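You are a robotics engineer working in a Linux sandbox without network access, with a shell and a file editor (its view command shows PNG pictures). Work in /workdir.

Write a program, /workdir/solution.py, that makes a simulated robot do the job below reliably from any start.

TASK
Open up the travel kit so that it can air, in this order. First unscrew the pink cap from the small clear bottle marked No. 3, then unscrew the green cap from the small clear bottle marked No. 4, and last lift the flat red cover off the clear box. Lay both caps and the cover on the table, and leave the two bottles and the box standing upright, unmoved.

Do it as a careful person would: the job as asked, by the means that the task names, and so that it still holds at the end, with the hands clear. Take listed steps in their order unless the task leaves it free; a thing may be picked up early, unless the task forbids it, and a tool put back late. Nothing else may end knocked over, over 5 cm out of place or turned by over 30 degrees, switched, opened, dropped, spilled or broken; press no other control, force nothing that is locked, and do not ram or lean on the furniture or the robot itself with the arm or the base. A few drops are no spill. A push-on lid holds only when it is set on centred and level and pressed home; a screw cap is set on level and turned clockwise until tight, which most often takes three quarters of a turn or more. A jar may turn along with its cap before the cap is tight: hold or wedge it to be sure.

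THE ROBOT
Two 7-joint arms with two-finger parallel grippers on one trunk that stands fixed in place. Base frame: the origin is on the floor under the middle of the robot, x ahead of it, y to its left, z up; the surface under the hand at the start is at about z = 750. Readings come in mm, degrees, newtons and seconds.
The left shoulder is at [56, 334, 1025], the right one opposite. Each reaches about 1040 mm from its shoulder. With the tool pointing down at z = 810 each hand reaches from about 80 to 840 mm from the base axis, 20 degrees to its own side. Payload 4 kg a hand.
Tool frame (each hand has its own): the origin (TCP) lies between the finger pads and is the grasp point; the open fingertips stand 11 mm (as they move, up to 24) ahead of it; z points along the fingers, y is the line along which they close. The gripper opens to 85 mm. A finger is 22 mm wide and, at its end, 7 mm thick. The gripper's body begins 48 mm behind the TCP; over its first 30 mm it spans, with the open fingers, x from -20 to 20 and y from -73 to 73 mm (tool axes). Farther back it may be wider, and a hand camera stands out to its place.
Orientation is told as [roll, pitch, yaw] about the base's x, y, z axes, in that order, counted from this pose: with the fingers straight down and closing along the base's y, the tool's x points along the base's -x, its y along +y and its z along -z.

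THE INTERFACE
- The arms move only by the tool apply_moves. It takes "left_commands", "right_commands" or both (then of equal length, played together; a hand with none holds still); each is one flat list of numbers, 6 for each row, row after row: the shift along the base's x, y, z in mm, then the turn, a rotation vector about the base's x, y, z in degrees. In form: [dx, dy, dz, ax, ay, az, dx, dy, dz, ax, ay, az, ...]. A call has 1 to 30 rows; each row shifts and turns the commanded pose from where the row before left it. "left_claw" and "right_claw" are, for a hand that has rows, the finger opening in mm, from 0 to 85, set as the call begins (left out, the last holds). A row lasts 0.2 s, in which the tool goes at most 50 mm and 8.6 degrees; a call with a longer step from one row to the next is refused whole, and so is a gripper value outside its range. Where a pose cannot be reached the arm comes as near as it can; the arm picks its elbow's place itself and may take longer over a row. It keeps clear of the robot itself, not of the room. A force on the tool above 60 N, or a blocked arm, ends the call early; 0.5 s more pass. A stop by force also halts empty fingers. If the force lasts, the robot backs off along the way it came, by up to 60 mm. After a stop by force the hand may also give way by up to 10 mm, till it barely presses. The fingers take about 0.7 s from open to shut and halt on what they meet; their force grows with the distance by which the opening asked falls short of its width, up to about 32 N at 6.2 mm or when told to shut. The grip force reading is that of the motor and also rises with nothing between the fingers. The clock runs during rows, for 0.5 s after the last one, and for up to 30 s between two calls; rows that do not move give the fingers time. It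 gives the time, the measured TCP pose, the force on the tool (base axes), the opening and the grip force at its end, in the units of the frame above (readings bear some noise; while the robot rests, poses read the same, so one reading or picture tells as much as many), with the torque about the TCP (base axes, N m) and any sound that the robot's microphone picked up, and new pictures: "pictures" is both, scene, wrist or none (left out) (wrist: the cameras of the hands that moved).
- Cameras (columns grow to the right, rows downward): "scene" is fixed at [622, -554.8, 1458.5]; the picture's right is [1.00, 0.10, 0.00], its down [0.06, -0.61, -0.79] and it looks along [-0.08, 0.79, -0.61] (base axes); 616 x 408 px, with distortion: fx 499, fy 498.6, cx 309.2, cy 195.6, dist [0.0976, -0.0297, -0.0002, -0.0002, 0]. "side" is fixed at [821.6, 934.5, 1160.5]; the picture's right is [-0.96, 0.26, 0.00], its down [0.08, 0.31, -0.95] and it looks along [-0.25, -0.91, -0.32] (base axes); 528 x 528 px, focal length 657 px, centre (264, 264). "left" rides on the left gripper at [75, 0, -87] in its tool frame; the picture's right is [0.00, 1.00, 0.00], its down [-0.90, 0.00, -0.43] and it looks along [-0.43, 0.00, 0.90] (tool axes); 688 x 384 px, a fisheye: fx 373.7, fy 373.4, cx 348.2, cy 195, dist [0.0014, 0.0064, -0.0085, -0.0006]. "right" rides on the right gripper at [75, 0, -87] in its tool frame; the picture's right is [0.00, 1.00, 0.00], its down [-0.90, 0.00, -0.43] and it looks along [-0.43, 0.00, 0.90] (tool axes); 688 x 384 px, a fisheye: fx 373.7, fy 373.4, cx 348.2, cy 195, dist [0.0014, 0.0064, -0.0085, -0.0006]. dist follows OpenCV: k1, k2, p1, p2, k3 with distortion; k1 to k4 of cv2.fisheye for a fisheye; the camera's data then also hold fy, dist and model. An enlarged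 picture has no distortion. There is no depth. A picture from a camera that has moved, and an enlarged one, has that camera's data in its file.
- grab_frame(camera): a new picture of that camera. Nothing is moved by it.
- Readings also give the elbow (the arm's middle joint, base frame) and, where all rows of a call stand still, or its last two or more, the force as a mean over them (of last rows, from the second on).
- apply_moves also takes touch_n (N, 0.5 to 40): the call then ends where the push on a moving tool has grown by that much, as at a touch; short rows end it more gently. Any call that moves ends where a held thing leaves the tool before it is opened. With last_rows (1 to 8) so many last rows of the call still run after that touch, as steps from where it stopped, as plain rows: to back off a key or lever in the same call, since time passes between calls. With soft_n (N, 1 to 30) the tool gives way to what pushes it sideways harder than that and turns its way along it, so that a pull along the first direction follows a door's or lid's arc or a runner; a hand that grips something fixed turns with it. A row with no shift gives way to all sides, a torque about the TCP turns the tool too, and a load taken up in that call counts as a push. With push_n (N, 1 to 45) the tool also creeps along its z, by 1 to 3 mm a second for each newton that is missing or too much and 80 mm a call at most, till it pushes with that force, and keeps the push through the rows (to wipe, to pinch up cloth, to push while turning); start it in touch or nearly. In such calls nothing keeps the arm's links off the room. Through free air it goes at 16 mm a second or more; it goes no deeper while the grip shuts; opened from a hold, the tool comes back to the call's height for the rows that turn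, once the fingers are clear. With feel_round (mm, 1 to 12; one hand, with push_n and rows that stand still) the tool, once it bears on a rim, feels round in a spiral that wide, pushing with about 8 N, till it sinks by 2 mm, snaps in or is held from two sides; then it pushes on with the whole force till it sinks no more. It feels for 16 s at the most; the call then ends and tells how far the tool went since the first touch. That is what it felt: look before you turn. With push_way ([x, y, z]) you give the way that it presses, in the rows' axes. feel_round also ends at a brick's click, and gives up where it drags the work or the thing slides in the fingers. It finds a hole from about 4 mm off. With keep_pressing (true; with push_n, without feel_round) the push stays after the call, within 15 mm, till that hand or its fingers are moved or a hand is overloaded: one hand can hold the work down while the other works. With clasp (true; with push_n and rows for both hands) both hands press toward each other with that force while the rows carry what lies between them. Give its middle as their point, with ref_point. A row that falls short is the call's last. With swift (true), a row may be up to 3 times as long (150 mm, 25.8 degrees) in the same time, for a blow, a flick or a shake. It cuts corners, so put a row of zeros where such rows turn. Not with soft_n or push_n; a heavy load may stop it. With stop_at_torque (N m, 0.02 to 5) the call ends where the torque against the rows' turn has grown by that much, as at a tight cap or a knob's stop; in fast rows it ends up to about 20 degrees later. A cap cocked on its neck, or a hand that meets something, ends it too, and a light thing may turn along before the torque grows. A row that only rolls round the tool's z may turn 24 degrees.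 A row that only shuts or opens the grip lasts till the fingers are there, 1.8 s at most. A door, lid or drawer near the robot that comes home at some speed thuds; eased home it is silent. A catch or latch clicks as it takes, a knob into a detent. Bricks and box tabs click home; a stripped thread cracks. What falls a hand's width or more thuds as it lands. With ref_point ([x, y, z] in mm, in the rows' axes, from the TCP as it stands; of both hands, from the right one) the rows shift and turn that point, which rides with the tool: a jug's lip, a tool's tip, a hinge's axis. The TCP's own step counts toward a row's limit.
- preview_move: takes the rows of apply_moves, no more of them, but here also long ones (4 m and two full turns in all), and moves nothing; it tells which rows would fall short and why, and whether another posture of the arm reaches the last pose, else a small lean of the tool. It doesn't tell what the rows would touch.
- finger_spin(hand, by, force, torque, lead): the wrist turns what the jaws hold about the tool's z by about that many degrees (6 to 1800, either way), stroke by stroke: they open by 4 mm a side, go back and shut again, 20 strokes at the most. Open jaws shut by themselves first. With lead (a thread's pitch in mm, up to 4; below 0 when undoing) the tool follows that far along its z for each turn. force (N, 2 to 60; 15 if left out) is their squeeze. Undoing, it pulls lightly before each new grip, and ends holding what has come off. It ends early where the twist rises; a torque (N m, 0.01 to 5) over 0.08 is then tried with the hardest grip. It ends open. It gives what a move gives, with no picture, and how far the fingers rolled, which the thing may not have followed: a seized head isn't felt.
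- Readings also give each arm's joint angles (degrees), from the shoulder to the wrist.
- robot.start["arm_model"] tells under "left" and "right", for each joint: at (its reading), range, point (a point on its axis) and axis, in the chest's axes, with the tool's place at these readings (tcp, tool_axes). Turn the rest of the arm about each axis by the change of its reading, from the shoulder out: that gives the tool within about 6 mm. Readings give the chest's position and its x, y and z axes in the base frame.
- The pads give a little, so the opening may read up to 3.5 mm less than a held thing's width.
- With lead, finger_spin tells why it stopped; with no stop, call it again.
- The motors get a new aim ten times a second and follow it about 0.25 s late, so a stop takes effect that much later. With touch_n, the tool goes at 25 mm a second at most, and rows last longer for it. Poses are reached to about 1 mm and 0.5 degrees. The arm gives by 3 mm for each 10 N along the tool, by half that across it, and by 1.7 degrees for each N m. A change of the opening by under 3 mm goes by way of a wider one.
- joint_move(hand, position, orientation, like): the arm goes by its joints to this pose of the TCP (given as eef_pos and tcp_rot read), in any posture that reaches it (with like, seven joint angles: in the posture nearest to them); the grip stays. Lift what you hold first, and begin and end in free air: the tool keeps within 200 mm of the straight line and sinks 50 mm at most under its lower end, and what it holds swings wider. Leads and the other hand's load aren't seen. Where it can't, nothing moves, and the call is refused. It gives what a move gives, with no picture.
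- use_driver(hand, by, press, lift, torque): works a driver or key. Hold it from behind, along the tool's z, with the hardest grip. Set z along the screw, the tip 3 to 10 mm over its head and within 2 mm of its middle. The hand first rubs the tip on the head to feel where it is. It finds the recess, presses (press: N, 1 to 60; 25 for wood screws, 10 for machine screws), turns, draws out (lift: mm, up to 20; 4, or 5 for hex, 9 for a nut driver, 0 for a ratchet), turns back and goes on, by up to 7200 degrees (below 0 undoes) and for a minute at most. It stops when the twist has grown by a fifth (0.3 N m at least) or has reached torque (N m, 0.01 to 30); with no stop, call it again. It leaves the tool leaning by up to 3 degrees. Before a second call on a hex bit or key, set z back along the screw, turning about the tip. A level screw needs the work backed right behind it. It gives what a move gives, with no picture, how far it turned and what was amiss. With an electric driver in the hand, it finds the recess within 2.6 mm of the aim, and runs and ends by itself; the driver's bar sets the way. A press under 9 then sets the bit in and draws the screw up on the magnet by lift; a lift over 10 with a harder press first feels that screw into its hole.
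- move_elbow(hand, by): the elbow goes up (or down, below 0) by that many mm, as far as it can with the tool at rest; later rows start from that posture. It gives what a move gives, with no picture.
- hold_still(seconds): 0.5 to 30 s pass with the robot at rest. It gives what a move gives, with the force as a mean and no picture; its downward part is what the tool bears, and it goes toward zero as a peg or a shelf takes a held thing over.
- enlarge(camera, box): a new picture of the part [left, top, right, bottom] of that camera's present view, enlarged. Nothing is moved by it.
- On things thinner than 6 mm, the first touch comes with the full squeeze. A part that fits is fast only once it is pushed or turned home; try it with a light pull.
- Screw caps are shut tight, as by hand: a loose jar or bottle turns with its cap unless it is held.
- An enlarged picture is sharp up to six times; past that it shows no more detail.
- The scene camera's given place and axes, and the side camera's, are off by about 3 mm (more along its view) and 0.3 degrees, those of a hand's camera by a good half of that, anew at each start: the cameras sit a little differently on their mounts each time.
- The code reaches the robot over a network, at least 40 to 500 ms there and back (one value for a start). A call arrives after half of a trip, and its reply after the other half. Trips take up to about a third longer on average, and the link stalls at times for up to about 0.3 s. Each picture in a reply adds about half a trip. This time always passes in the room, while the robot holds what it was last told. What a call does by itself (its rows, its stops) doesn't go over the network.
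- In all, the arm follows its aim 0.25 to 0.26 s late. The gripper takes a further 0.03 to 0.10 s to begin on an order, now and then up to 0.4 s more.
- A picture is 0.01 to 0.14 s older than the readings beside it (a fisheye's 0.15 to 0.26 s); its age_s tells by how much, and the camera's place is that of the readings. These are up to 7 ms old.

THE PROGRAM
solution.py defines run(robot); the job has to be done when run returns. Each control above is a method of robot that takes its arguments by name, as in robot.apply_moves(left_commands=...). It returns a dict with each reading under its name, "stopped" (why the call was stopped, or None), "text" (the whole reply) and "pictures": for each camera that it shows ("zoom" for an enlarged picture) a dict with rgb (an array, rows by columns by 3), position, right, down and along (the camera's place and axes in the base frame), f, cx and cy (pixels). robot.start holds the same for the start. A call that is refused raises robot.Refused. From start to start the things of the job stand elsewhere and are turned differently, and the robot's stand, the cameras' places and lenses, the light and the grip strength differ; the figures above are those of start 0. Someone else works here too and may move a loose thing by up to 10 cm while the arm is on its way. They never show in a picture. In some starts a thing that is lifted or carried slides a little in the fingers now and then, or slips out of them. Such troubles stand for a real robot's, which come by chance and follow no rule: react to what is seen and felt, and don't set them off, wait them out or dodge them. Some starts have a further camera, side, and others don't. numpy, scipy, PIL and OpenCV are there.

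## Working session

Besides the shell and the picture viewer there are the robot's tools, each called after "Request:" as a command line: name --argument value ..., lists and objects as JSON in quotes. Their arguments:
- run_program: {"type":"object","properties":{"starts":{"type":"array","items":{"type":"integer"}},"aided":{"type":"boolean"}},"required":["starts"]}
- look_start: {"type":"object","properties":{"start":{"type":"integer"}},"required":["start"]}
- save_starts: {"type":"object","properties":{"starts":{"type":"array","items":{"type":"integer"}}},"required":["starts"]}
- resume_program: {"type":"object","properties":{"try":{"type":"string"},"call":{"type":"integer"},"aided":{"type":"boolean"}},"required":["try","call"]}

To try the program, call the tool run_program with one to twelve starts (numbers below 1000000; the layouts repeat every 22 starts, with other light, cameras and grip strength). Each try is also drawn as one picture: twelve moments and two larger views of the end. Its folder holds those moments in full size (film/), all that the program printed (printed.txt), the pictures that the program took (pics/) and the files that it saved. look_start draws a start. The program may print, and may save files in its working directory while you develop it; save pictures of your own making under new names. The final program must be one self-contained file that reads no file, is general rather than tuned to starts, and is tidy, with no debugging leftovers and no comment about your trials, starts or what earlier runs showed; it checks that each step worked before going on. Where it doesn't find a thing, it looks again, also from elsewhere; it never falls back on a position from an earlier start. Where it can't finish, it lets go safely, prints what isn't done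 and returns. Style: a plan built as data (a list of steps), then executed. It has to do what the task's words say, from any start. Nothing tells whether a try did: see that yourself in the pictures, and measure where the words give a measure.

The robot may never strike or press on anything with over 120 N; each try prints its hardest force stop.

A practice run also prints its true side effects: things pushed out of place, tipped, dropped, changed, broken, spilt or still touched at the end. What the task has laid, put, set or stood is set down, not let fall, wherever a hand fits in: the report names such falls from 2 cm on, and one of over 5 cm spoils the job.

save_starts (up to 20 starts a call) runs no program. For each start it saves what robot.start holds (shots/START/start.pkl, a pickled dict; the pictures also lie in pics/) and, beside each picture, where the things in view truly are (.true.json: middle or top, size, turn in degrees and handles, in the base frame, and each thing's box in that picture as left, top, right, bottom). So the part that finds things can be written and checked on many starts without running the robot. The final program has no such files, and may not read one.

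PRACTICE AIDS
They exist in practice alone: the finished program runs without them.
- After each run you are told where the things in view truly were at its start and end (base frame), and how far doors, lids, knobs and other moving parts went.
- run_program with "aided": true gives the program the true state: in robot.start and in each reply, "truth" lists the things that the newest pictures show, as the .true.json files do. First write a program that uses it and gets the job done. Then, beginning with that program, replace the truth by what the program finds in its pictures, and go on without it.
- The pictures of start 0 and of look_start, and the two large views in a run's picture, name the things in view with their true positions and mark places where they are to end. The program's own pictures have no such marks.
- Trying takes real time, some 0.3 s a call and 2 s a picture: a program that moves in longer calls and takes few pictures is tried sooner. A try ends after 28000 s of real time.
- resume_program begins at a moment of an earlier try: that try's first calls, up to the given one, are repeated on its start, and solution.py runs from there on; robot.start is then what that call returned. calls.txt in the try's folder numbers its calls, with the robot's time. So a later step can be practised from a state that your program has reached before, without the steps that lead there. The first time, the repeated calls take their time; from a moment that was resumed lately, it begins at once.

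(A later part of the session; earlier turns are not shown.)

```bash
cd /workdir; sed -E 's/ d[lr]\[[^]]*\]//g; s/ q\[[^]]*\]//' runs/023_start3/log.txt | sed -n '/DROP/,$p' | cut -c1-170 | grep -v "n0 {'hand" | head -70; grep -n -A3 "STEP unscrew" runs/023_start3/log.txt | head -5 | sed -E 's/ q\[[^]]*\]//'
```

```text
DROP green 1
  66 t108.0 l n3  [721, -224, 870] [0, 60, 162] F[0.6, 0.1, 0.6] Tz-0.02 w25.8/33.6 F[-0.4, -0.4, 0.5] 
      TRUTH bottle cap [731, -228, 861] y-72.0 t0
  67 t109.2 l n1 {'claw': 45} [721, -225, 870] [0, 60, 162] F[0.6, -0.2, 1.1] Tz0.0 w44.8/33.6 F[0.6, -0.5, 1.3] 
      TRUTH bottle cap [730, -227, 827] y-71.0 t0
  68 t110.7 r n0 {'seconds': 1.0} [726, -235, 786] [1, 70, -116] F[0.4, -0.6, 0.5] Tz0.01 w33.6/44.8 F[-0.2, 0.8, 0.8] 
PRINT Trouble while trying to unscrew the green cap and lay it on the table: dropped on purpose.
STEP let_go
  70 t111.9 l n1 {'claw': 40} [721, -225, 870] [0, 60, 162] F[0.4, 0.3, 0.5] Tz-0.01 w39.7/33.6 F[0.1, 0.5, -0.1] 
  71 t113.7 l n6  [652, -204, 911] [0, 60, 162] F[-0.1, 0.7, -0.4] Tz-0.01 w39.7/33.6 F[0.2, 0.2, 1.0] 
  72 t114.7 l n2  [652, -204, 970] [0, 60, 162] F[-0.2, -0.2, 0.0] Tz0.01 w39.7/33.6 F[-0.6, 0.3, -0.7] 
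STEP release green
  74 t120.3 r n1 {'claw': 85} [726, -235, 786] [1, 70, -116] F[0.0, 0.5, -0.2] Tz0.01 w84.9/39.7 F[-1.2, 0.0, 0.3] 
  75 t122.1 r n6  [692, -304, 816] [1, 70, -116] F[0.1, 0.9, -0.2] Tz0.03 w84.9/39.7 F[0.5, 0.7, 0.3] 
  76 t124.2 r n4  [692, -305, 971] [1, 70, -116] F[0.2, 0.1, -0.1] Tz0.0 w84.9/39.7 F[-0.4, 0.6, 0.0] 
STEP pick_up_cap green
    SEE 81 green views 4 [ 732.9 -225.3] at 73.5 yaw 0.0 s 0.89 err [2.9 2.7]
PRINT Trouble while trying to unscrew the green cap and lay it on the table: the cap fell back on its bottle.
STEP let_go
  83 t130.7 l n1 {'claw': 40} [620, 330, 1040] [0, 35, -180] F[0.4, 0.6, -0.3] Tz-0.01 w39.7/84.9 F[-0.3, -0.1, 0.5] 
STEP hold_bottle green
    SEE 87 cover views 4 [466.1 -12.4] at 59.5 yaw -0.3 s 0.91 err [-3.9 -4.4]
    SEE 87 pink views 4 [790.6 240.5] at 73.5 yaw 0.0 s 0.95 err [ 0.6 -1.5]
    SEE 87 green views 4 [ 732.9 -225.6] at 73.5 yaw 0.0 s 0.89 err [2.9 2.4]
    STATION right 63 shift [0. 0.] (-60, -18)
  88 t133.5 r n1 {'claw': 75} [620, -330, 1040] [0, 35, 180] F[-0.3, -1.0, 0.3] Tz0.0 w74.7/39.7 F[-0.6, -1.1, 0.2] 
  89 t136.2 r n10  [693, -303, 925] [0, 70, -117] F[0.5, -0.2, 0.3] Tz-0.01 w74.7/39.7 F[0.0, 0.4, 0.3] 
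    SEE 90 green views 1 [ 732.5 -224.1] at 73.5 yaw 0.0 s 0.95 err [2.5 3.9]
  91 t138.0 r n5  [691, -303, 816] [0, 70, -117] F[-0.1, -0.7, -0.6] Tz0.02 w74.7/39.7 F[-0.1, 0.2, 0.0] 
    SEE 92 green views 1 [ 735.5 -219.2] at 73.5 yaw 0.0 s 0.92 err [5.5 8.8]
  93 t140.5 r n5 {'touch_n': 4} [712, -265, 800] [0, 70, -117] F[0.2, -1.0, -0.1] Tz-0.02 w74.7/39.7 F[-0.4, 0.0, 0.4] 
    SEE 94 green views 1 [ 734.  -219.9] at 73.5 yaw 0.0 s 0.89 err [4.  8.1]
  95 t142.7 r n4 {'touch_n': 4} [726, -236, 788] [0, 70, -117] F[-0.5, 0.6, -0.5] Tz0.04 w74.7/39.7 F[0.1, -0.6, 0.7] 
    SEE 96 green views 1 [ 733.4 -222.4] at 73.5 yaw 0.0 s 0.87 err [3.4 5.6]
  97 t143.7 r n1 {'touch_n': 4} [728, -234, 786] [0, 70, -117] F[0.4, 0.3, -0.6] Tz0.0 w74.7/39.7 F[-0.3, 0.0, -0.4] 
  98 t145.1 r n1 {'claw': 0} [728, -234, 786] [0, 70, -117] F[0.5, 0.4, 0.1] Tz0.02 w33.5/39.7 F[0.3, 0.9, 0.0] 
    SEE 99 green views 1 [ 733.9 -222. ] at 73.5 yaw 0.0 s 0.85 err [2.9 6. ]
    STATION right 63 shift [0. 0.] (-60, -18)
STEP reach_cap green
  100 t146.1 l n1 {'claw': 40} [620, 330, 1040] [0, 35, -180] F[0.3, 0.6, -0.2] Tz-0.02 w39.7/33.5 F[-0.6, 0.3, -0.1] 
  101 t150.8 l n17  [671, -171, 957] [-1, 60, 141] F[0.2, -1.2, 0.1] Tz-0.01 w39.7/33.5 F[-0.1, 0.1, -0.3] 
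    SEE 102 green views 1 [ 731.  -230.2] at 73.5 yaw 0.0 s 0.93 err [ 0.  -2.2]
  103 t153.0 l n6  [694, -198, 857] [-1, 60, 140] F[1.4, 0.7, 0.5] Tz-0.01 w39.7/33.5 F[0.5, 0.2, -0.5] 
    SEE 104 green views 1 [ 731.3 -229.1] at 73.5 yaw 0.0 s 0.94 err [ 0.3 -1.1]
  105 t156.2 l n6 {'touch_n': 5} [721, -222, 836] [-1, 60, 141] F[-0.1, -1.2, -0.2] Tz-0.01 w39.7/33.5 F[-1.2, -1.2, 0.6] 
STEP unscrew green
  106 t157.9 l n3  [724, -220, 834] [0, 60, 120] F[0.5, -0.3, -0.8] Tz0.01 w39.7/33.5 F[0.7, -0.4, 0.6] 
  107 t159.1 l n1 {'claw': 0} [725, -220, 836] [0, 60, 120] F[1.1, 1.0, 0.9] Tz0.02 w26.0/33.5 F[-0.4, -1.0, 0.1] 
  108 t161.6 l n6  [720, -226, 837] [0, 60, 161] F[3.2, -1.2, 0.9] Tz-0.63 w25.6/32.5 F[-2.9, -0.5, -0.6] 
      TRUTH bottle [728, -229, 790] y-69.0 t0; bottle cap [728, -229, 827] y-46.0 t0
  109 t163.0 l n15 {'touch_n': 3.5} [720, -226, 838] [0, 60, 162] F[1.7, 0.6, 1.0] Tz0.03 w25.6/32.5 F[-1.3, -0.8, 0.1] STOP stopped in row 4 (left hand): the force on th
  110 t166.4 l n14 {'touch_n': 3.5} [718, -225, 872] [0, 60, 162] F[-0.7, 0.0, -0.8] Tz-0.04 w25.6/32.5 F[0.0, 0.0, 0.0] 
      TRUTH bottle cap [725, -227, 861] y-45.0 t0
  111 t167.7 l n3  [666, -206, 873] [0, 60, 163] F[0.2, -0.1, -0.2] Tz0.01 w25.6/32.5 F[-0.3, 0.4, -0.1] 
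      TRUTH bottle cap [673, -208, 863] y-45.0 t0
STEP lay_cap green
  112 t170.2 l n8  [608, -205, 787] [0, 60, 156] F[0.6, -0.2, -1.2] Tz0.03 w25.6/32.5 F[0.2, -0.2, 0.0] 
      TRUTH bottle cap [615, -208, 777] y-51.0 t0
  113 t174.1 l n24 {'touch_n': 2.0} [607, -205, 772] [0, 60, 156] F[-0.4, -0.5, 0.4] Tz0.01 w25.6/32.5 F[0.1, 0.1, -0.2] STOP stopped in row 16 (left hand): the force on 
      TRUTH bottle cap [614, -208, 761] y-51.0 t0
  114 t175.2 l n1 {'claw': 50} [607, -205, 772] [0, 60, 156] F[0.0, 0.1, -1.0] Tz-0.02 w50.5/32.5 F[0.0, 0.4, 0.8] 
  115 t177.8 l n6  [543, -176, 811] [0, 60, 156] F[0.1, 0.0, -0.1] Tz0.01 w50.5/32.5 F[-0.2, 0.0, -0.3] 
  116 t179.2 l n4  [543, -176, 967] [0, 60, 156] F[-0.2, -0.6, -0.1] Tz0.03 w50.9/32.5 F[0.8, 0.1, -0.4] 
STEP release green
  118 t185.4 r n1 {'claw': 85} [726, -232, 788] [0, 70, -115] F[-1.0, -0.3, -0.2] Tz-0.01 w85.4/50.9 F[-0.3, -0.7, 0.1] 
  119 t187.2 r n6  [692, -304, 818] [0, 70, -115] F[-0.4, 0.5, 1.3] Tz-0.01 w85.4/50.9 F[0.0, 0.1, -0.9] 
  120 t188.6 r n4  [690, -305, 971] [0, 70, -115] F[-0.4, -0.7, 0.1] Tz0.03 w85.4/50.9 F[0.2, -0.1, 0.3] 
STEP check_laid green
    SEE 125 green views 4 [ 615.  -205.4] at 12.0 yaw 0.0 s 0.83 err [1.  2.6]
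PRINT Both caps and the cover lie on the table.
34:STEP unscrew green
35-  29 t44.2 l n3  [723, -219, 834] [0, 60, 120] F[1.0, 0.0, -1.3] Tz0.07 w40.1/33.6  dl[0.1, -0.2, -1.3] dr[0.2, -0.3, -0.4]F[-0.1, -0.2, 0.0] 
36-  30 t45.2 l n1 {'claw': 0} [724, -219, 835] [-1, 60, 120] F[2.9, 2.1, 0.4] Tz0.02 w26.1/33.6  dl[0.9, 0.2, -0.4] dr[-0.6, -0.8, 0.6]F[-2.1, -2.0, 1.1] 
37-  31 t47.5 l n6  [719, -225, 835] [0, 60, 161] F[0.4, 1.2, 0.3] Tz-0.02 w26.1/33.6  dl[0.7, 0.5, -0.6] dr[-0.1, -0.5, 0.3]F[-0.4, -0.6, 0.3] 
--
```

```bash
cd /workdir && cat mk.sh && wc -l p_*.py && cat p_head.py p_see.py
```

```text
#!/bin/bash
cd /workdir; cat p_head.py p_see.py p_move.py p_plan.py p_job.py > clean.py
if [ "$1" = clean ]; then cp clean.py solution.py; else cat clean.py p_log.py > solution.py; fi
python3 -m py_compile solution.py && wc -l clean.py
   23 p_dropcap.py
   18 p_dropcover.py
   27 p_head.py
  361 p_job.py
   93 p_log.py
  173 p_move.py
  109 p_plan.py
  219 p_see.py
 1023 total
"""Open the travel kit: unscrew the pink cap, then the green cap, then lift the cover off the box.

One hand holds each bottle or the box on the table while the other takes the top off and lays it down.
Lengths are in mm, angles in degrees, forces in newtons, all in the robot's base frame;
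heights count from the table top.
"""
from collections import namedtuple
from itertools import product

import cv2
import numpy as np
from scipy.optimize import least_squares
from scipy.spatial import ConvexHull
from scipy.spatial.transform import Rotation

TABLE = 750.0
UP = np.array([0.0, 0.0, 1.0])
SIDE = {"left": 1, "right": -1}
SHOULDER = (60.0, 330.0, 1025.0)
WRIST_REACH = 720.0
HAND_LENGTH = 309.5
STANDOFF = 95.0
SAFE_HEIGHT = 220.0
REST_JOINTS = [0, 15, 0, 90, 0, 40, 0]
FINGERS_DOWN = np.diag([-1.0, 1.0, -1.0])
OVER_X = np.diag([1.0, -1.0, -1.0])


# ---------------------------------------------------------------- geometry

def turn(axis, angle):
    return Rotation.from_euler(axis, angle, degrees=True).as_matrix()


def heading(azimuth):
    return turn("z", azimuth)[:, 0]


def direction(vector):
    return np.degrees(np.arctan2(vector[1], vector[0]))


def distance(one, other):
    return np.linalg.norm(one.xy - other.xy)


def wrap(angle):
    return (angle + 180) % 360 - 180


def point(xy, height=0.0):
    return np.array([xy[0], xy[1], TABLE + height])


def outline(length, width, radius, height):
    """Points round a level rectangle with rounded corners."""
    a = np.radians(np.arange(5, 360, 10))
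    c, s = np.cos(a), np.sin(a)
    return np.c_[np.sign(c) * (length / 2 - radius) + radius * c,
                 np.sign(s) * (width / 2 - radius) + radius * s,
                 np.full(len(a), height)]


class Pose(namedtuple("Pose", "x y height azimuth tilt roll back", defaults=(0.0, 0.0, 0.0))):
    """A hand that points at a spot over the table from `back` mm away, with its camera on top.

    It leans by `tilt` from straight down toward `azimuth`; without `roll` its fingers close on a level line.
    The cover's pose is that of a hand which points squarely at its middle.
    """

    def lean(self):
        return turn("ZXY", [self.azimuth, self.roll, -self.tilt])

    def frame(self):
        axes = self.lean() @ OVER_X
        return point(self, self.height) - self.back * axes[:, 2], axes

    def but(self, up=0.0, **fields):
        return self._replace(**{"height": self.height + up, **fields})

    def over(self, xy):
        return self._replace(x=xy[0], y=xy[1])

    def shifted(self, ahead=0.0, left=0.0, up=0.0):
        """This pose shifted along its own leaning axes."""
        return Pose(*(self[:3] + self.lean() @ [ahead, left, up]), *self[3:])

    @property
    def xy(self):
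        return np.array(self[:2])

    @property
    def across(self):
        return heading(self.azimuth + 90)[:2]


def between(start, end, legs):
    return [Pose(*pose) for pose in np.linspace(start, end, legs + 1)[1:]]


# ---------------------------------------------------------------- seeing

Look = namedtuple("Look", "shape is_round hue saturation value")
Seen = namedtuple("Seen", "xy yaw height score range", defaults=(0.0, 0.0, 0.0, 0.0))

CAP_SHAPE = np.vstack([outline(26, 26, 13, -11), outline(26, 26, 13, 10), outline(23, 23, 11.5, 11.2)])
COVER_SHAPE = np.vstack([outline(170, 98, 27, -8.5), outline(170, 98, 27, 3), outline(160, 88, 22, 8.5)])
LOOKS = {
    "pink": Look(CAP_SHAPE, True, (-50, 13), (0.18, 0.66), 0.28),
    "green": Look(CAP_SHAPE, True, (76, 165), (0.27, 1.0), 0.10),
    "cover": Look(COVER_SHAPE, False, (-25, 17), (0.25, 1.0), 0.13),
}
WOOD = Look(None, None, (21, 46), (0.45, 1.0), 0.15)


class View:
    """One picture with its camera."""

    def __init__(self, picture):
        self.origin = np.array(picture["position"], float)
        self.axes = np.array([picture["right"], picture["down"], picture["along"]], float)
        self.matrix = np.array([[picture["f"], 0, picture["cx"] - 0.5],
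                                [0, picture.get("fy", picture["f"]), picture["cy"] - 0.5],
                                [0, 0, 1.0]])
        self.dist = np.array(picture.get("dist", np.zeros(4)), float)
        self.lens = cv2.fisheye if picture.get("model") == "fisheye" else cv2
        rgb = cv2.GaussianBlur(np.asarray(picture["rgb"], np.float32) / 255, (0, 0), 0.6)
        hue, self.saturation, self.value = cv2.split(cv2.cvtColor(rgb, cv2.COLOR_RGB2HSV))
        self.hue = (hue + 90) % 360 - 90
        self.size = np.array(hue.shape[::-1])
        self.masks = {}

    def pixels(self, points):
        """Where these points show, and which of them are in the picture."""
        local = (points - self.origin) @ self.axes.T
        ahead = local[:, 2] > 0.4 * np.linalg.norm(local, axis=1)
        local[~ahead] = UP
        uv = self.lens.projectPoints(local[:, None], np.zeros(3), np.zeros(3), self.matrix, self.dist)[0][:, 0]
        return uv, ahead & np.all((uv > -0.5) & (uv < self.size - 0.5), axis=1)

    def rays(self, uv):
        flat = self.lens.undistortPoints(np.array(uv, float)[:, None], self.matrix, self.dist)[:, 0]
        return np.c_[flat, np.ones(len(flat))] @ self.axes

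    def meet(self, rays, z):
        """Where these lines of sight meet the level plane at z."""
        return self.origin[:2] + rays[:, :2] * ((z - self.origin[2]) / rays[:, 2:])

    def mask(self, look):
        if look.hue not in self.masks:
            on = ((self.hue > look.hue[0]) & (self.hue < look.hue[1]) & (self.value > look.value)
                  & (self.saturation > look.saturation[0]) & (self.saturation <= look.saturation[1]))
            self.masks[look.hue] = cv2.morphologyEx(on.astype(np.uint8), cv2.MORPH_OPEN, np.ones((3, 3), np.uint8))
        return self.masks[look.hue]

    def match(self, look, xy, yaw, height):
        """How well (0 to 1) the thing's colour fills its outline there, and nothing round it."""
        uv, shown = self.pixels(look.shape @ turn("z", yaw).T + point(xy, height))
        if shown.mean() < 0.4:
            return 0.0
        inside = np.zeros(self.hue.shape, np.uint8)
        cv2.fillConvexPoly(inside, cv2.convexHull(np.int32(uv * 16)), 1, shift=4)
        reach = 2 * int(1 + 0.15 * np.sqrt(inside.sum())) + 1
        round_it = cv2.dilate(inside, np.ones((reach, reach), np.uint8))
        mask = self.mask(look)
        return float((mask & inside).sum() / max(1, ((mask & round_it) | inside).sum()))

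    def patches(self, look, z):
        """Patches of the thing's colour and about its size: their edges and frames as they fall on the plane at z."""
        span = np.ptp(look.shape[:, 1])
        for contour in cv2.findContours(self.mask(look), cv2.RETR_EXTERNAL, cv2.CHAIN_APPROX_NONE)[0]:
            uv = contour[:, 0]
            rays = self.rays(uv)
            inner = np.all((uv > 1) & (uv < self.size - 2), axis=1)
            if inner.sum() >= 16 and rays[:, 2].max() < -0.1:
                edge = self.meet(rays, z)
                middle, sides, yaw = cv2.minAreaRect(np.float32(edge))
                if 0.5 * span < min(sides) < 2 * span and in_reach(middle):
                    yield edge[inner][::1 + inner.sum() // 200], middle, yaw

    def outside(self, edge, points, z):
        """How far the edge lies outside the outline of these points, on the plane at z."""
        lines = ConvexHull(self.meet(points - self.origin, z)).equations
        return (edge @ lines[:, :2].T + lines[:, 2]).max(axis=1)

    def find(self, look, height):
        """Fit the thing's outline, level and with its middle at this height, to each patch of its colour."""
        z = TABLE + height

        def misfit(guess, edge):
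            x, y, yaw, swell = guess
            points = look.shape @ turn("z", 0.0 if look.is_round else yaw).T + [x, y, z]
            return np.r_[self.outside(edge, points, z) - swell, [0.3 * swell] * (len(edge) // 2)]

        for edge, middle, yaw in self.patches(look, z):
            guesses = [[*middle, t, 0.0] for t in ([0.0] if look.is_round else [yaw, yaw + 90])]
            x, y, yaw, _ = best_fit(misfit, guesses, look, edge).x
            yaw = 0.0 if look.is_round else (yaw + 90) % 180 - 90
            yield Seen(np.array([x, y]), yaw, height, self.match(look, (x, y), yaw, height),
                       np.linalg.norm([x, y, z] - self.origin))

    def shows_wood(self, points):
        uv, shown = self.pixels(points)
        u, v = np.where(shown[:, None], np.round(uv), 0).astype(int).T
        return shown & (self.mask(WOOD)[v, u] > 0)


def in_reach(xy):
    return xy[0] > 150 and np.hypot(xy[0] - 60, abs(xy[1]) - 330) < 980


def best_fit(misfit, guesses, look, *more):
    fits = [least_squares(misfit, guess, args=more, loss="cauchy", f_scale=np.ptp(look.shape[:, 1]) / 40, max_nfev=40)
            for guess in guesses]
    return min(fits, key=lambda fit: fit.cost)


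def leaning_cover(views, yaw):
    """The pose of a cover that may lean, from its outline in two close views, or None."""
    look, z = LOOKS["cover"], TABLE + 40
    patches = [max(view.patches(look, z), key=lambda patch: np.ptp(patch[0], axis=0).prod(), default=None)
               for view in views]
    if not all(patches):
        return None

    def misfit(guess):
        points = look.shape @ Pose(*guess).lean().T + point(guess, guess[2])
        return np.concatenate([view.outside(patch[0], points, z) for view, patch in zip(views, patches)])

    fit = best_fit(misfit, [[*patches[0][1], 40, yaw, 0, roll] for roll in (-40, 0, 40)], look)
    return Pose(*fit.x) if np.median(abs(fit.fun)) < 2.5 else None


def best_find(views, name, heights, fits):
    """Of the finds that pass the test `fits`, the one that all these views support best, or None.

    Its place is taken from the nearest camera that sees it.
    """
    look = LOOKS[name]
    finds = [seen for view, height in product(views, heights) for seen in view.find(look, height)
             if seen.score > 0.55 and fits(seen)]
    if not finds:
        return None
    best = max(finds, key=lambda seen: sum(view.match(look, *seen[:3]) ** 2 for view in views))
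    return min((seen for seen in finds if seen.height == best.height and distance(seen, best) < 40),
               key=lambda seen: seen.range / seen.score ** 2)
```

```bash
cd /workdir && cat p_move.py p_plan.py
```

```text
# ---------------------------------------------------------------- moving

class Trouble(Exception):
    """A step could not be done."""


class Arm:
    """One arm: its commanded pose, its readings and its moves."""

    def __init__(self, link, name):
        self.link, self.name, self.side = link, name, SIDE[name]
        self.shoulder = np.array([SHOULDER[0], SHOULDER[1] * self.side, SHOULDER[2]])
        self.rest = Pose(620, SHOULDER[1] * self.side, 290, 0, 35)
        self.pose = self.rest.but(azimuth=-180 * self.side)
        self.opening = self.width
        self.camera_offset = 0.0
        self.sync()

    def read(self, what):
        return self.link.reading[f"{self.name}_{what}"]

    @property
    def width(self):
        return self.read("width")

    @property
    def holds(self):
        return self.width > self.opening + 4

    def sync(self):
        """Take the measured pose as the commanded one."""
        axes = Rotation.from_euler("xyz", self.read("tcp_rot"), degrees=True).as_matrix() @ FINGERS_DOWN
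        self.sent = np.array(self.read("eef_pos")), axes
        azimuth, roll, pitch = Rotation.from_matrix(axes @ OVER_X).as_euler("ZXY", degrees=True)
        azimuth = self.pose.azimuth + wrap(azimuth - self.pose.azimuth)
        x, y, z = self.sent[0] + self.pose.back * axes[:, 2]
        self.pose = Pose(x, y, z - TABLE, azimuth, -pitch, roll, self.pose.back)

    def look(self):
        view, = self.link.views(self.name)
        view.origin += self.camera_offset * view.axes[0]
        return view

    def find(self, name, near, within):
        """Look for a top with this hand's camera, near where it was seen."""
        return best_find([self.look()], name, [near.height], lambda seen: distance(seen, near) < within)

    def reaches(self, *poses):
        wrists = [pose.but(back=pose.back + HAND_LENGTH).frame()[0] for pose in poses]
        return np.linalg.norm(wrists - self.shoulder, axis=1).max() < WRIST_REACH

    def bearing(self, xy):
        return direction(xy - self.shoulder[:2])

    def rows(self, poses, step):
        rows, last, (place, axes) = [], self.pose, self.sent
        for pose in poses:
            for via in between(last, pose, 1 + int(np.linalg.norm(np.subtract(pose, last)[3:6]) / 8)):
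                next_place, next_axes = via.frame()
                row = np.r_[next_place - place, Rotation.from_matrix(next_axes @ axes.T).as_rotvec(degrees=True)]
                count = 1 + int(max(np.linalg.norm(row[:3]) / step, np.linalg.norm(row[3:]) / 8.4))
                rows += [row / count] * count
                place, axes = next_place, next_axes
            last = pose
        return rows

    def send(self, rows, **options):
        reply = self.link.call("apply_moves", **{f"{self.name}_commands": np.ravel(rows).tolist()}, **options)
        return not reply["stopped"]

    def grip(self, opening):
        self.opening = opening
        self.send([np.zeros(6)], **{f"{self.name}_claw": opening})

    def close(self, widths, opening=0):
        """Shut the fingers. Tells whether they hold something of the right width."""
        self.grip(opening)
        return widths[0] < self.width < widths[1]

    def try_move(self, *poses, step=40, **options):
        """Go through these poses, `step` mm a row. Tells whether the hand got there."""
        rows = self.rows(poses, step)
        whole = all(self.send(rows[i:i + 30], **options) for i in range(0, len(rows), 30))
        self.pose, self.sent = poses[-1], poses[-1].frame()
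        if whole and np.linalg.norm(self.sent[0] - self.read("eef_pos")) < 7:
            return True
        for arm in self.link.arms:
            arm.sync()
        return False

    def move(self, *poses, **options):
        if not self.try_move(*poses, **options):
            raise Trouble(f"the {self.name} hand fell short: {self.link.reading['stopped'] or 'out of reach'}")

    def grasp(self, name, seen, grip, approach):
        """Close in on the pose grip(seen), looking at each stop, and grip. Gives the top's place, or None.

        The look from above tells the distance best; the low looks only mend the aim sideways.
        """
        far, *near = approach.backs
        self.grip(approach.opening)
        for up, back, step in [(110, far, 40), (0, far, 25), *[(0, back, 10) for back in near]]:
            guard = {} if back == far else {"touch_n": 4}
            there = self.try_move(grip(seen).but(up=up, back=back), step=step, **guard)
            now = there and self.find(name, seen, 45 if up else 15)
            if not now:
                return None
            across = self.pose.across
            seen = now if up else now._replace(xy=seen.xy + across * (across @ (now.xy - seen.xy)))
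        self.sync()
        if self.try_move(grip(seen), step=5, touch_n=4) and self.close(approach.widths, approach.closing):
            return seen
        self.grip(approach.opening)
        return None

    def lower(self, depth, force=2.0):
        """Go down slowly, by `depth` at most. Tells whether the hand or its load met something."""
        return not self.try_move(self.pose.but(up=-depth), step=1.2, touch_n=force)

    def set_down(self, depth, opening):
        met = self.lower(depth)
        if not self.holds:
            raise Trouble(f"the {self.name} hand lost its load")
        if not met:
            raise Trouble(f"the {self.name} hand did not meet the table")
        self.grip(opening)

    def withdraw(self):
        """Back the open hand out along its fingers, rise and go to rest."""
        if self.sent[0][2] < TABLE + SAFE_HEIGHT - 10:
            if self.pose.tilt > 20:
                self.try_move(self.pose.but(back=max(self.pose.back, STANDOFF)), step=15)
            else:
                self.try_move(self.pose.but(up=40), step=15)
            self.try_move(self.pose.but(up=TABLE + SAFE_HEIGHT - self.sent[0][2]))
        if self.pose != self.rest and not self.go_to_rest():
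            self.try_move(self.rest)
            self.go_to_rest()

    def go_to_rest(self):
        """Go by the joints, so that the elbow is up and no joint is left near its limit."""
        place, axes = self.rest.frame()
        angles = Rotation.from_matrix(axes @ FINGERS_DOWN).as_euler("xyz", degrees=True)
        try:
            reply = self.link.call("joint_move", hand=self.name, position=place.tolist(),
                                   orientation=angles.tolist(), like=REST_JOINTS)
        except self.link.robot.Refused:
            return False
        self.pose = self.rest
        for arm in self.link.arms if reply["stopped"] else [self]:
            arm.sync()
        if not reply["stopped"]:
            self.pose = self.rest
        return not reply["stopped"]


class Link:
    """The robot with its latest readings."""

    def __init__(self, robot):
        self.robot, self.reading = robot, robot.start
        self.arms = [Arm(self, name) for name in SIDE]

    def call(self, control, **arguments):
        self.reading = getattr(self.robot, control)(**arguments)
        return self.reading

    def views(self, *cameras):
        """New pictures of these cameras, or of all."""
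        return [View(self.robot.grab_frame(camera=camera)["pictures"][camera])
                for camera in cameras or self.robot.start["pictures"]]


# ---------------------------------------------------------------- choosing poses

Body = namedtuple("Body", "xy yaw stretch radius top")
Station = namedtuple("Station", "holder home hold stroke")
Approach = namedtuple("Approach", "backs opening closing widths")

TOP_WORDS = {"pink": "the pink cap", "green": "the green cap", "cover": "the cover"}
TOP_HEIGHT = {"pink": 73.5, "green": 73.5, "cover": 59.5}
LAID_HEIGHT = {"pink": 12.0, "green": 12.0, "cover": 18.0}
CAP_WIDTHS, RIM_WIDTHS = (21, 30), (8, 18)
BOTTLE_APPROACH = Approach((STANDOFF, 50, 15), 75, 0, (29, 38))
BOX_APPROACH = Approach((STANDOFF + 15, 65), 85, 70, (74, 82))
LOOSE_CAP_APPROACH = Approach((STANDOFF, 55), 50, 0, (18, 34))
CENTRING = 0.4
COVER_CARRY = 114.0
THREAD_TURN = 375
THREAD_PITCH = 3.0
BOTTLE_HOLD = Pose(0, 0, 32, 0, 70, back=11)
CAP_GRIP = Pose(0, 0, 79, 0, 60, back=14)
LAID_CAP_GRIP = CAP_GRIP.but(height=14)
HAND_BALLS = np.array([(0, 25, 5, 20), (0, -25, 5, 20), (0, 48, -45, 26), (0, -48, -45, 26), (0, 0, -85, 40),
                       (-38, 0, -98, 28), (68, 0, -95, 28), (58, 24, -145, 34), (58, -24, -145, 34),
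                       *[(0, 0, -z, 48) for z in range(135, 320, 45)]], float)


def body(name, seen, laid=False):
    """The room that a thing takes up: its bottle or box, or the top alone where it was laid."""
    if name == "cover":
        return Body(seen.xy, seen.yaw, 42, 52, 28 if laid else 68)
    return Body(seen.xy, 0.0, 0, 17, 26 if laid else 85)


def cover_room(seen, bodies):
    """The gap between a cover at this place and the bodies."""
    cover = body("cover", seen)
    spine = cover.xy + np.outer(np.linspace(-1, 1, 7), cover.stretch * heading(cover.yaw)[:2])
    return room(spine, bodies) - cover.radius


def balls(*poses):
    """Balls (x, y, z, radius) that enclose the hand in these poses."""
    frames = [pose.frame() for pose in poses]
    return np.vstack([np.c_[place + HAND_BALLS[:, :3] @ axes.T, HAND_BALLS[:, 3]] for place, axes in frames])


def room(points, bodies):
    """The least distance of these points (x, y) or balls from the bodies."""
    points = np.atleast_2d(points)
    least = np.inf
    for thing in bodies:
        along, aside = ((points[:, :2] - thing.xy) @ turn("z", thing.yaw)[:2, :2]).T
        gaps = np.hypot(np.maximum(abs(along) - thing.stretch, 0), aside) - thing.radius
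        if points.shape[1] == 4:
            gaps = np.hypot(np.maximum(gaps, 0), np.maximum(points[:, 2] - TABLE - thing.top, 0)) - points[:, 3]
        least = min(least, gaps.min())
    return least


def hand_gap(some, others):
    return (np.linalg.norm(some[:, None, :3] - others[:, :3], axis=2) - some[:, 3:] - others[:, 3]).min()


def bottle_station(holder, worker, xy, bodies, azimuths):
    """How to hold the bottle and over which azimuths to turn its cap.

    The bottle stays in its place if both hands reach it there; else it is held as little nearer as will do.
    """
    for shift, veer in product(range(0, 280, 20), (0, -25, 25)):
        spot = xy - shift * heading(worker.bearing(xy) + veer)[:2]
        turns = [CAP_GRIP.over(spot).but(azimuth=a) for a in range(-120, 121, 2)]
        turns = [t for t in turns if worker.reaches(t, t.but(up=35)) and room(balls(t.but(up=15)), bodies) > 0]
        stations = []
        for azimuth in azimuths:
            home = BOTTLE_HOLD.over(xy).but(azimuth=azimuth)
            poses = [home, home.over(spot), home.but(back=STANDOFF)]
            stroke = [t.azimuth for t in turns if 80 <= (t.azimuth - azimuth) * holder.side <= 124]
            if stroke and holder.reaches(*poses, home.but(up=110, back=STANDOFF)) and room(balls(*poses), bodies) > 8:
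                stations.append(Station(holder, home, home.over(spot), (stroke[0], stroke[-1])))
        best = max(stations, default=None, key=lambda s: min(np.ptp(s.stroke), 42)
                   - 0.3 * abs(np.mean(s.stroke) - worker.bearing(spot)))
        if best and np.ptp(best.stroke) >= 22:
            return best
    raise Trouble("no way to get both hands to the bottle")


def loose_cap_grip(arms, xy, bodies):
    """The hand and the grip that take up a cap from the table with the most room to spare."""
    choices = []
    for arm, veer in product(arms, range(-60, 61, 10)):
        grip = LAID_CAP_GRIP.over(xy).but(up=2, azimuth=arm.bearing(xy) + veer)
        way = [grip, grip.but(back=STANDOFF), grip.but(up=110, back=STANDOFF)]
        gap = room(balls(*way), bodies)
        if gap > 3 and arm.reaches(*way) and np.linalg.norm(xy - arm.shoulder[:2]) > 520:
            choices.append((min(gap, 25) - 0.1 * abs(veer), arm, grip))
    if not choices:
        raise Trouble("no way to get a hand to the cap")
    return max(choices, key=lambda choice: choice[0])[1:]


def box_hold(seen):
    """The open fingers pass round the box's near end, under the cover."""
    return Pose(*(seen.xy - 45 * heading(seen.yaw)[:2]), 16, seen.yaw, 60, back=13)


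def rim_grip(cover, side):
    """One finger in the cover's shallow recess, the other outside its long edge."""
    return cover.shifted(-35, 43 * side, 28.5)
```

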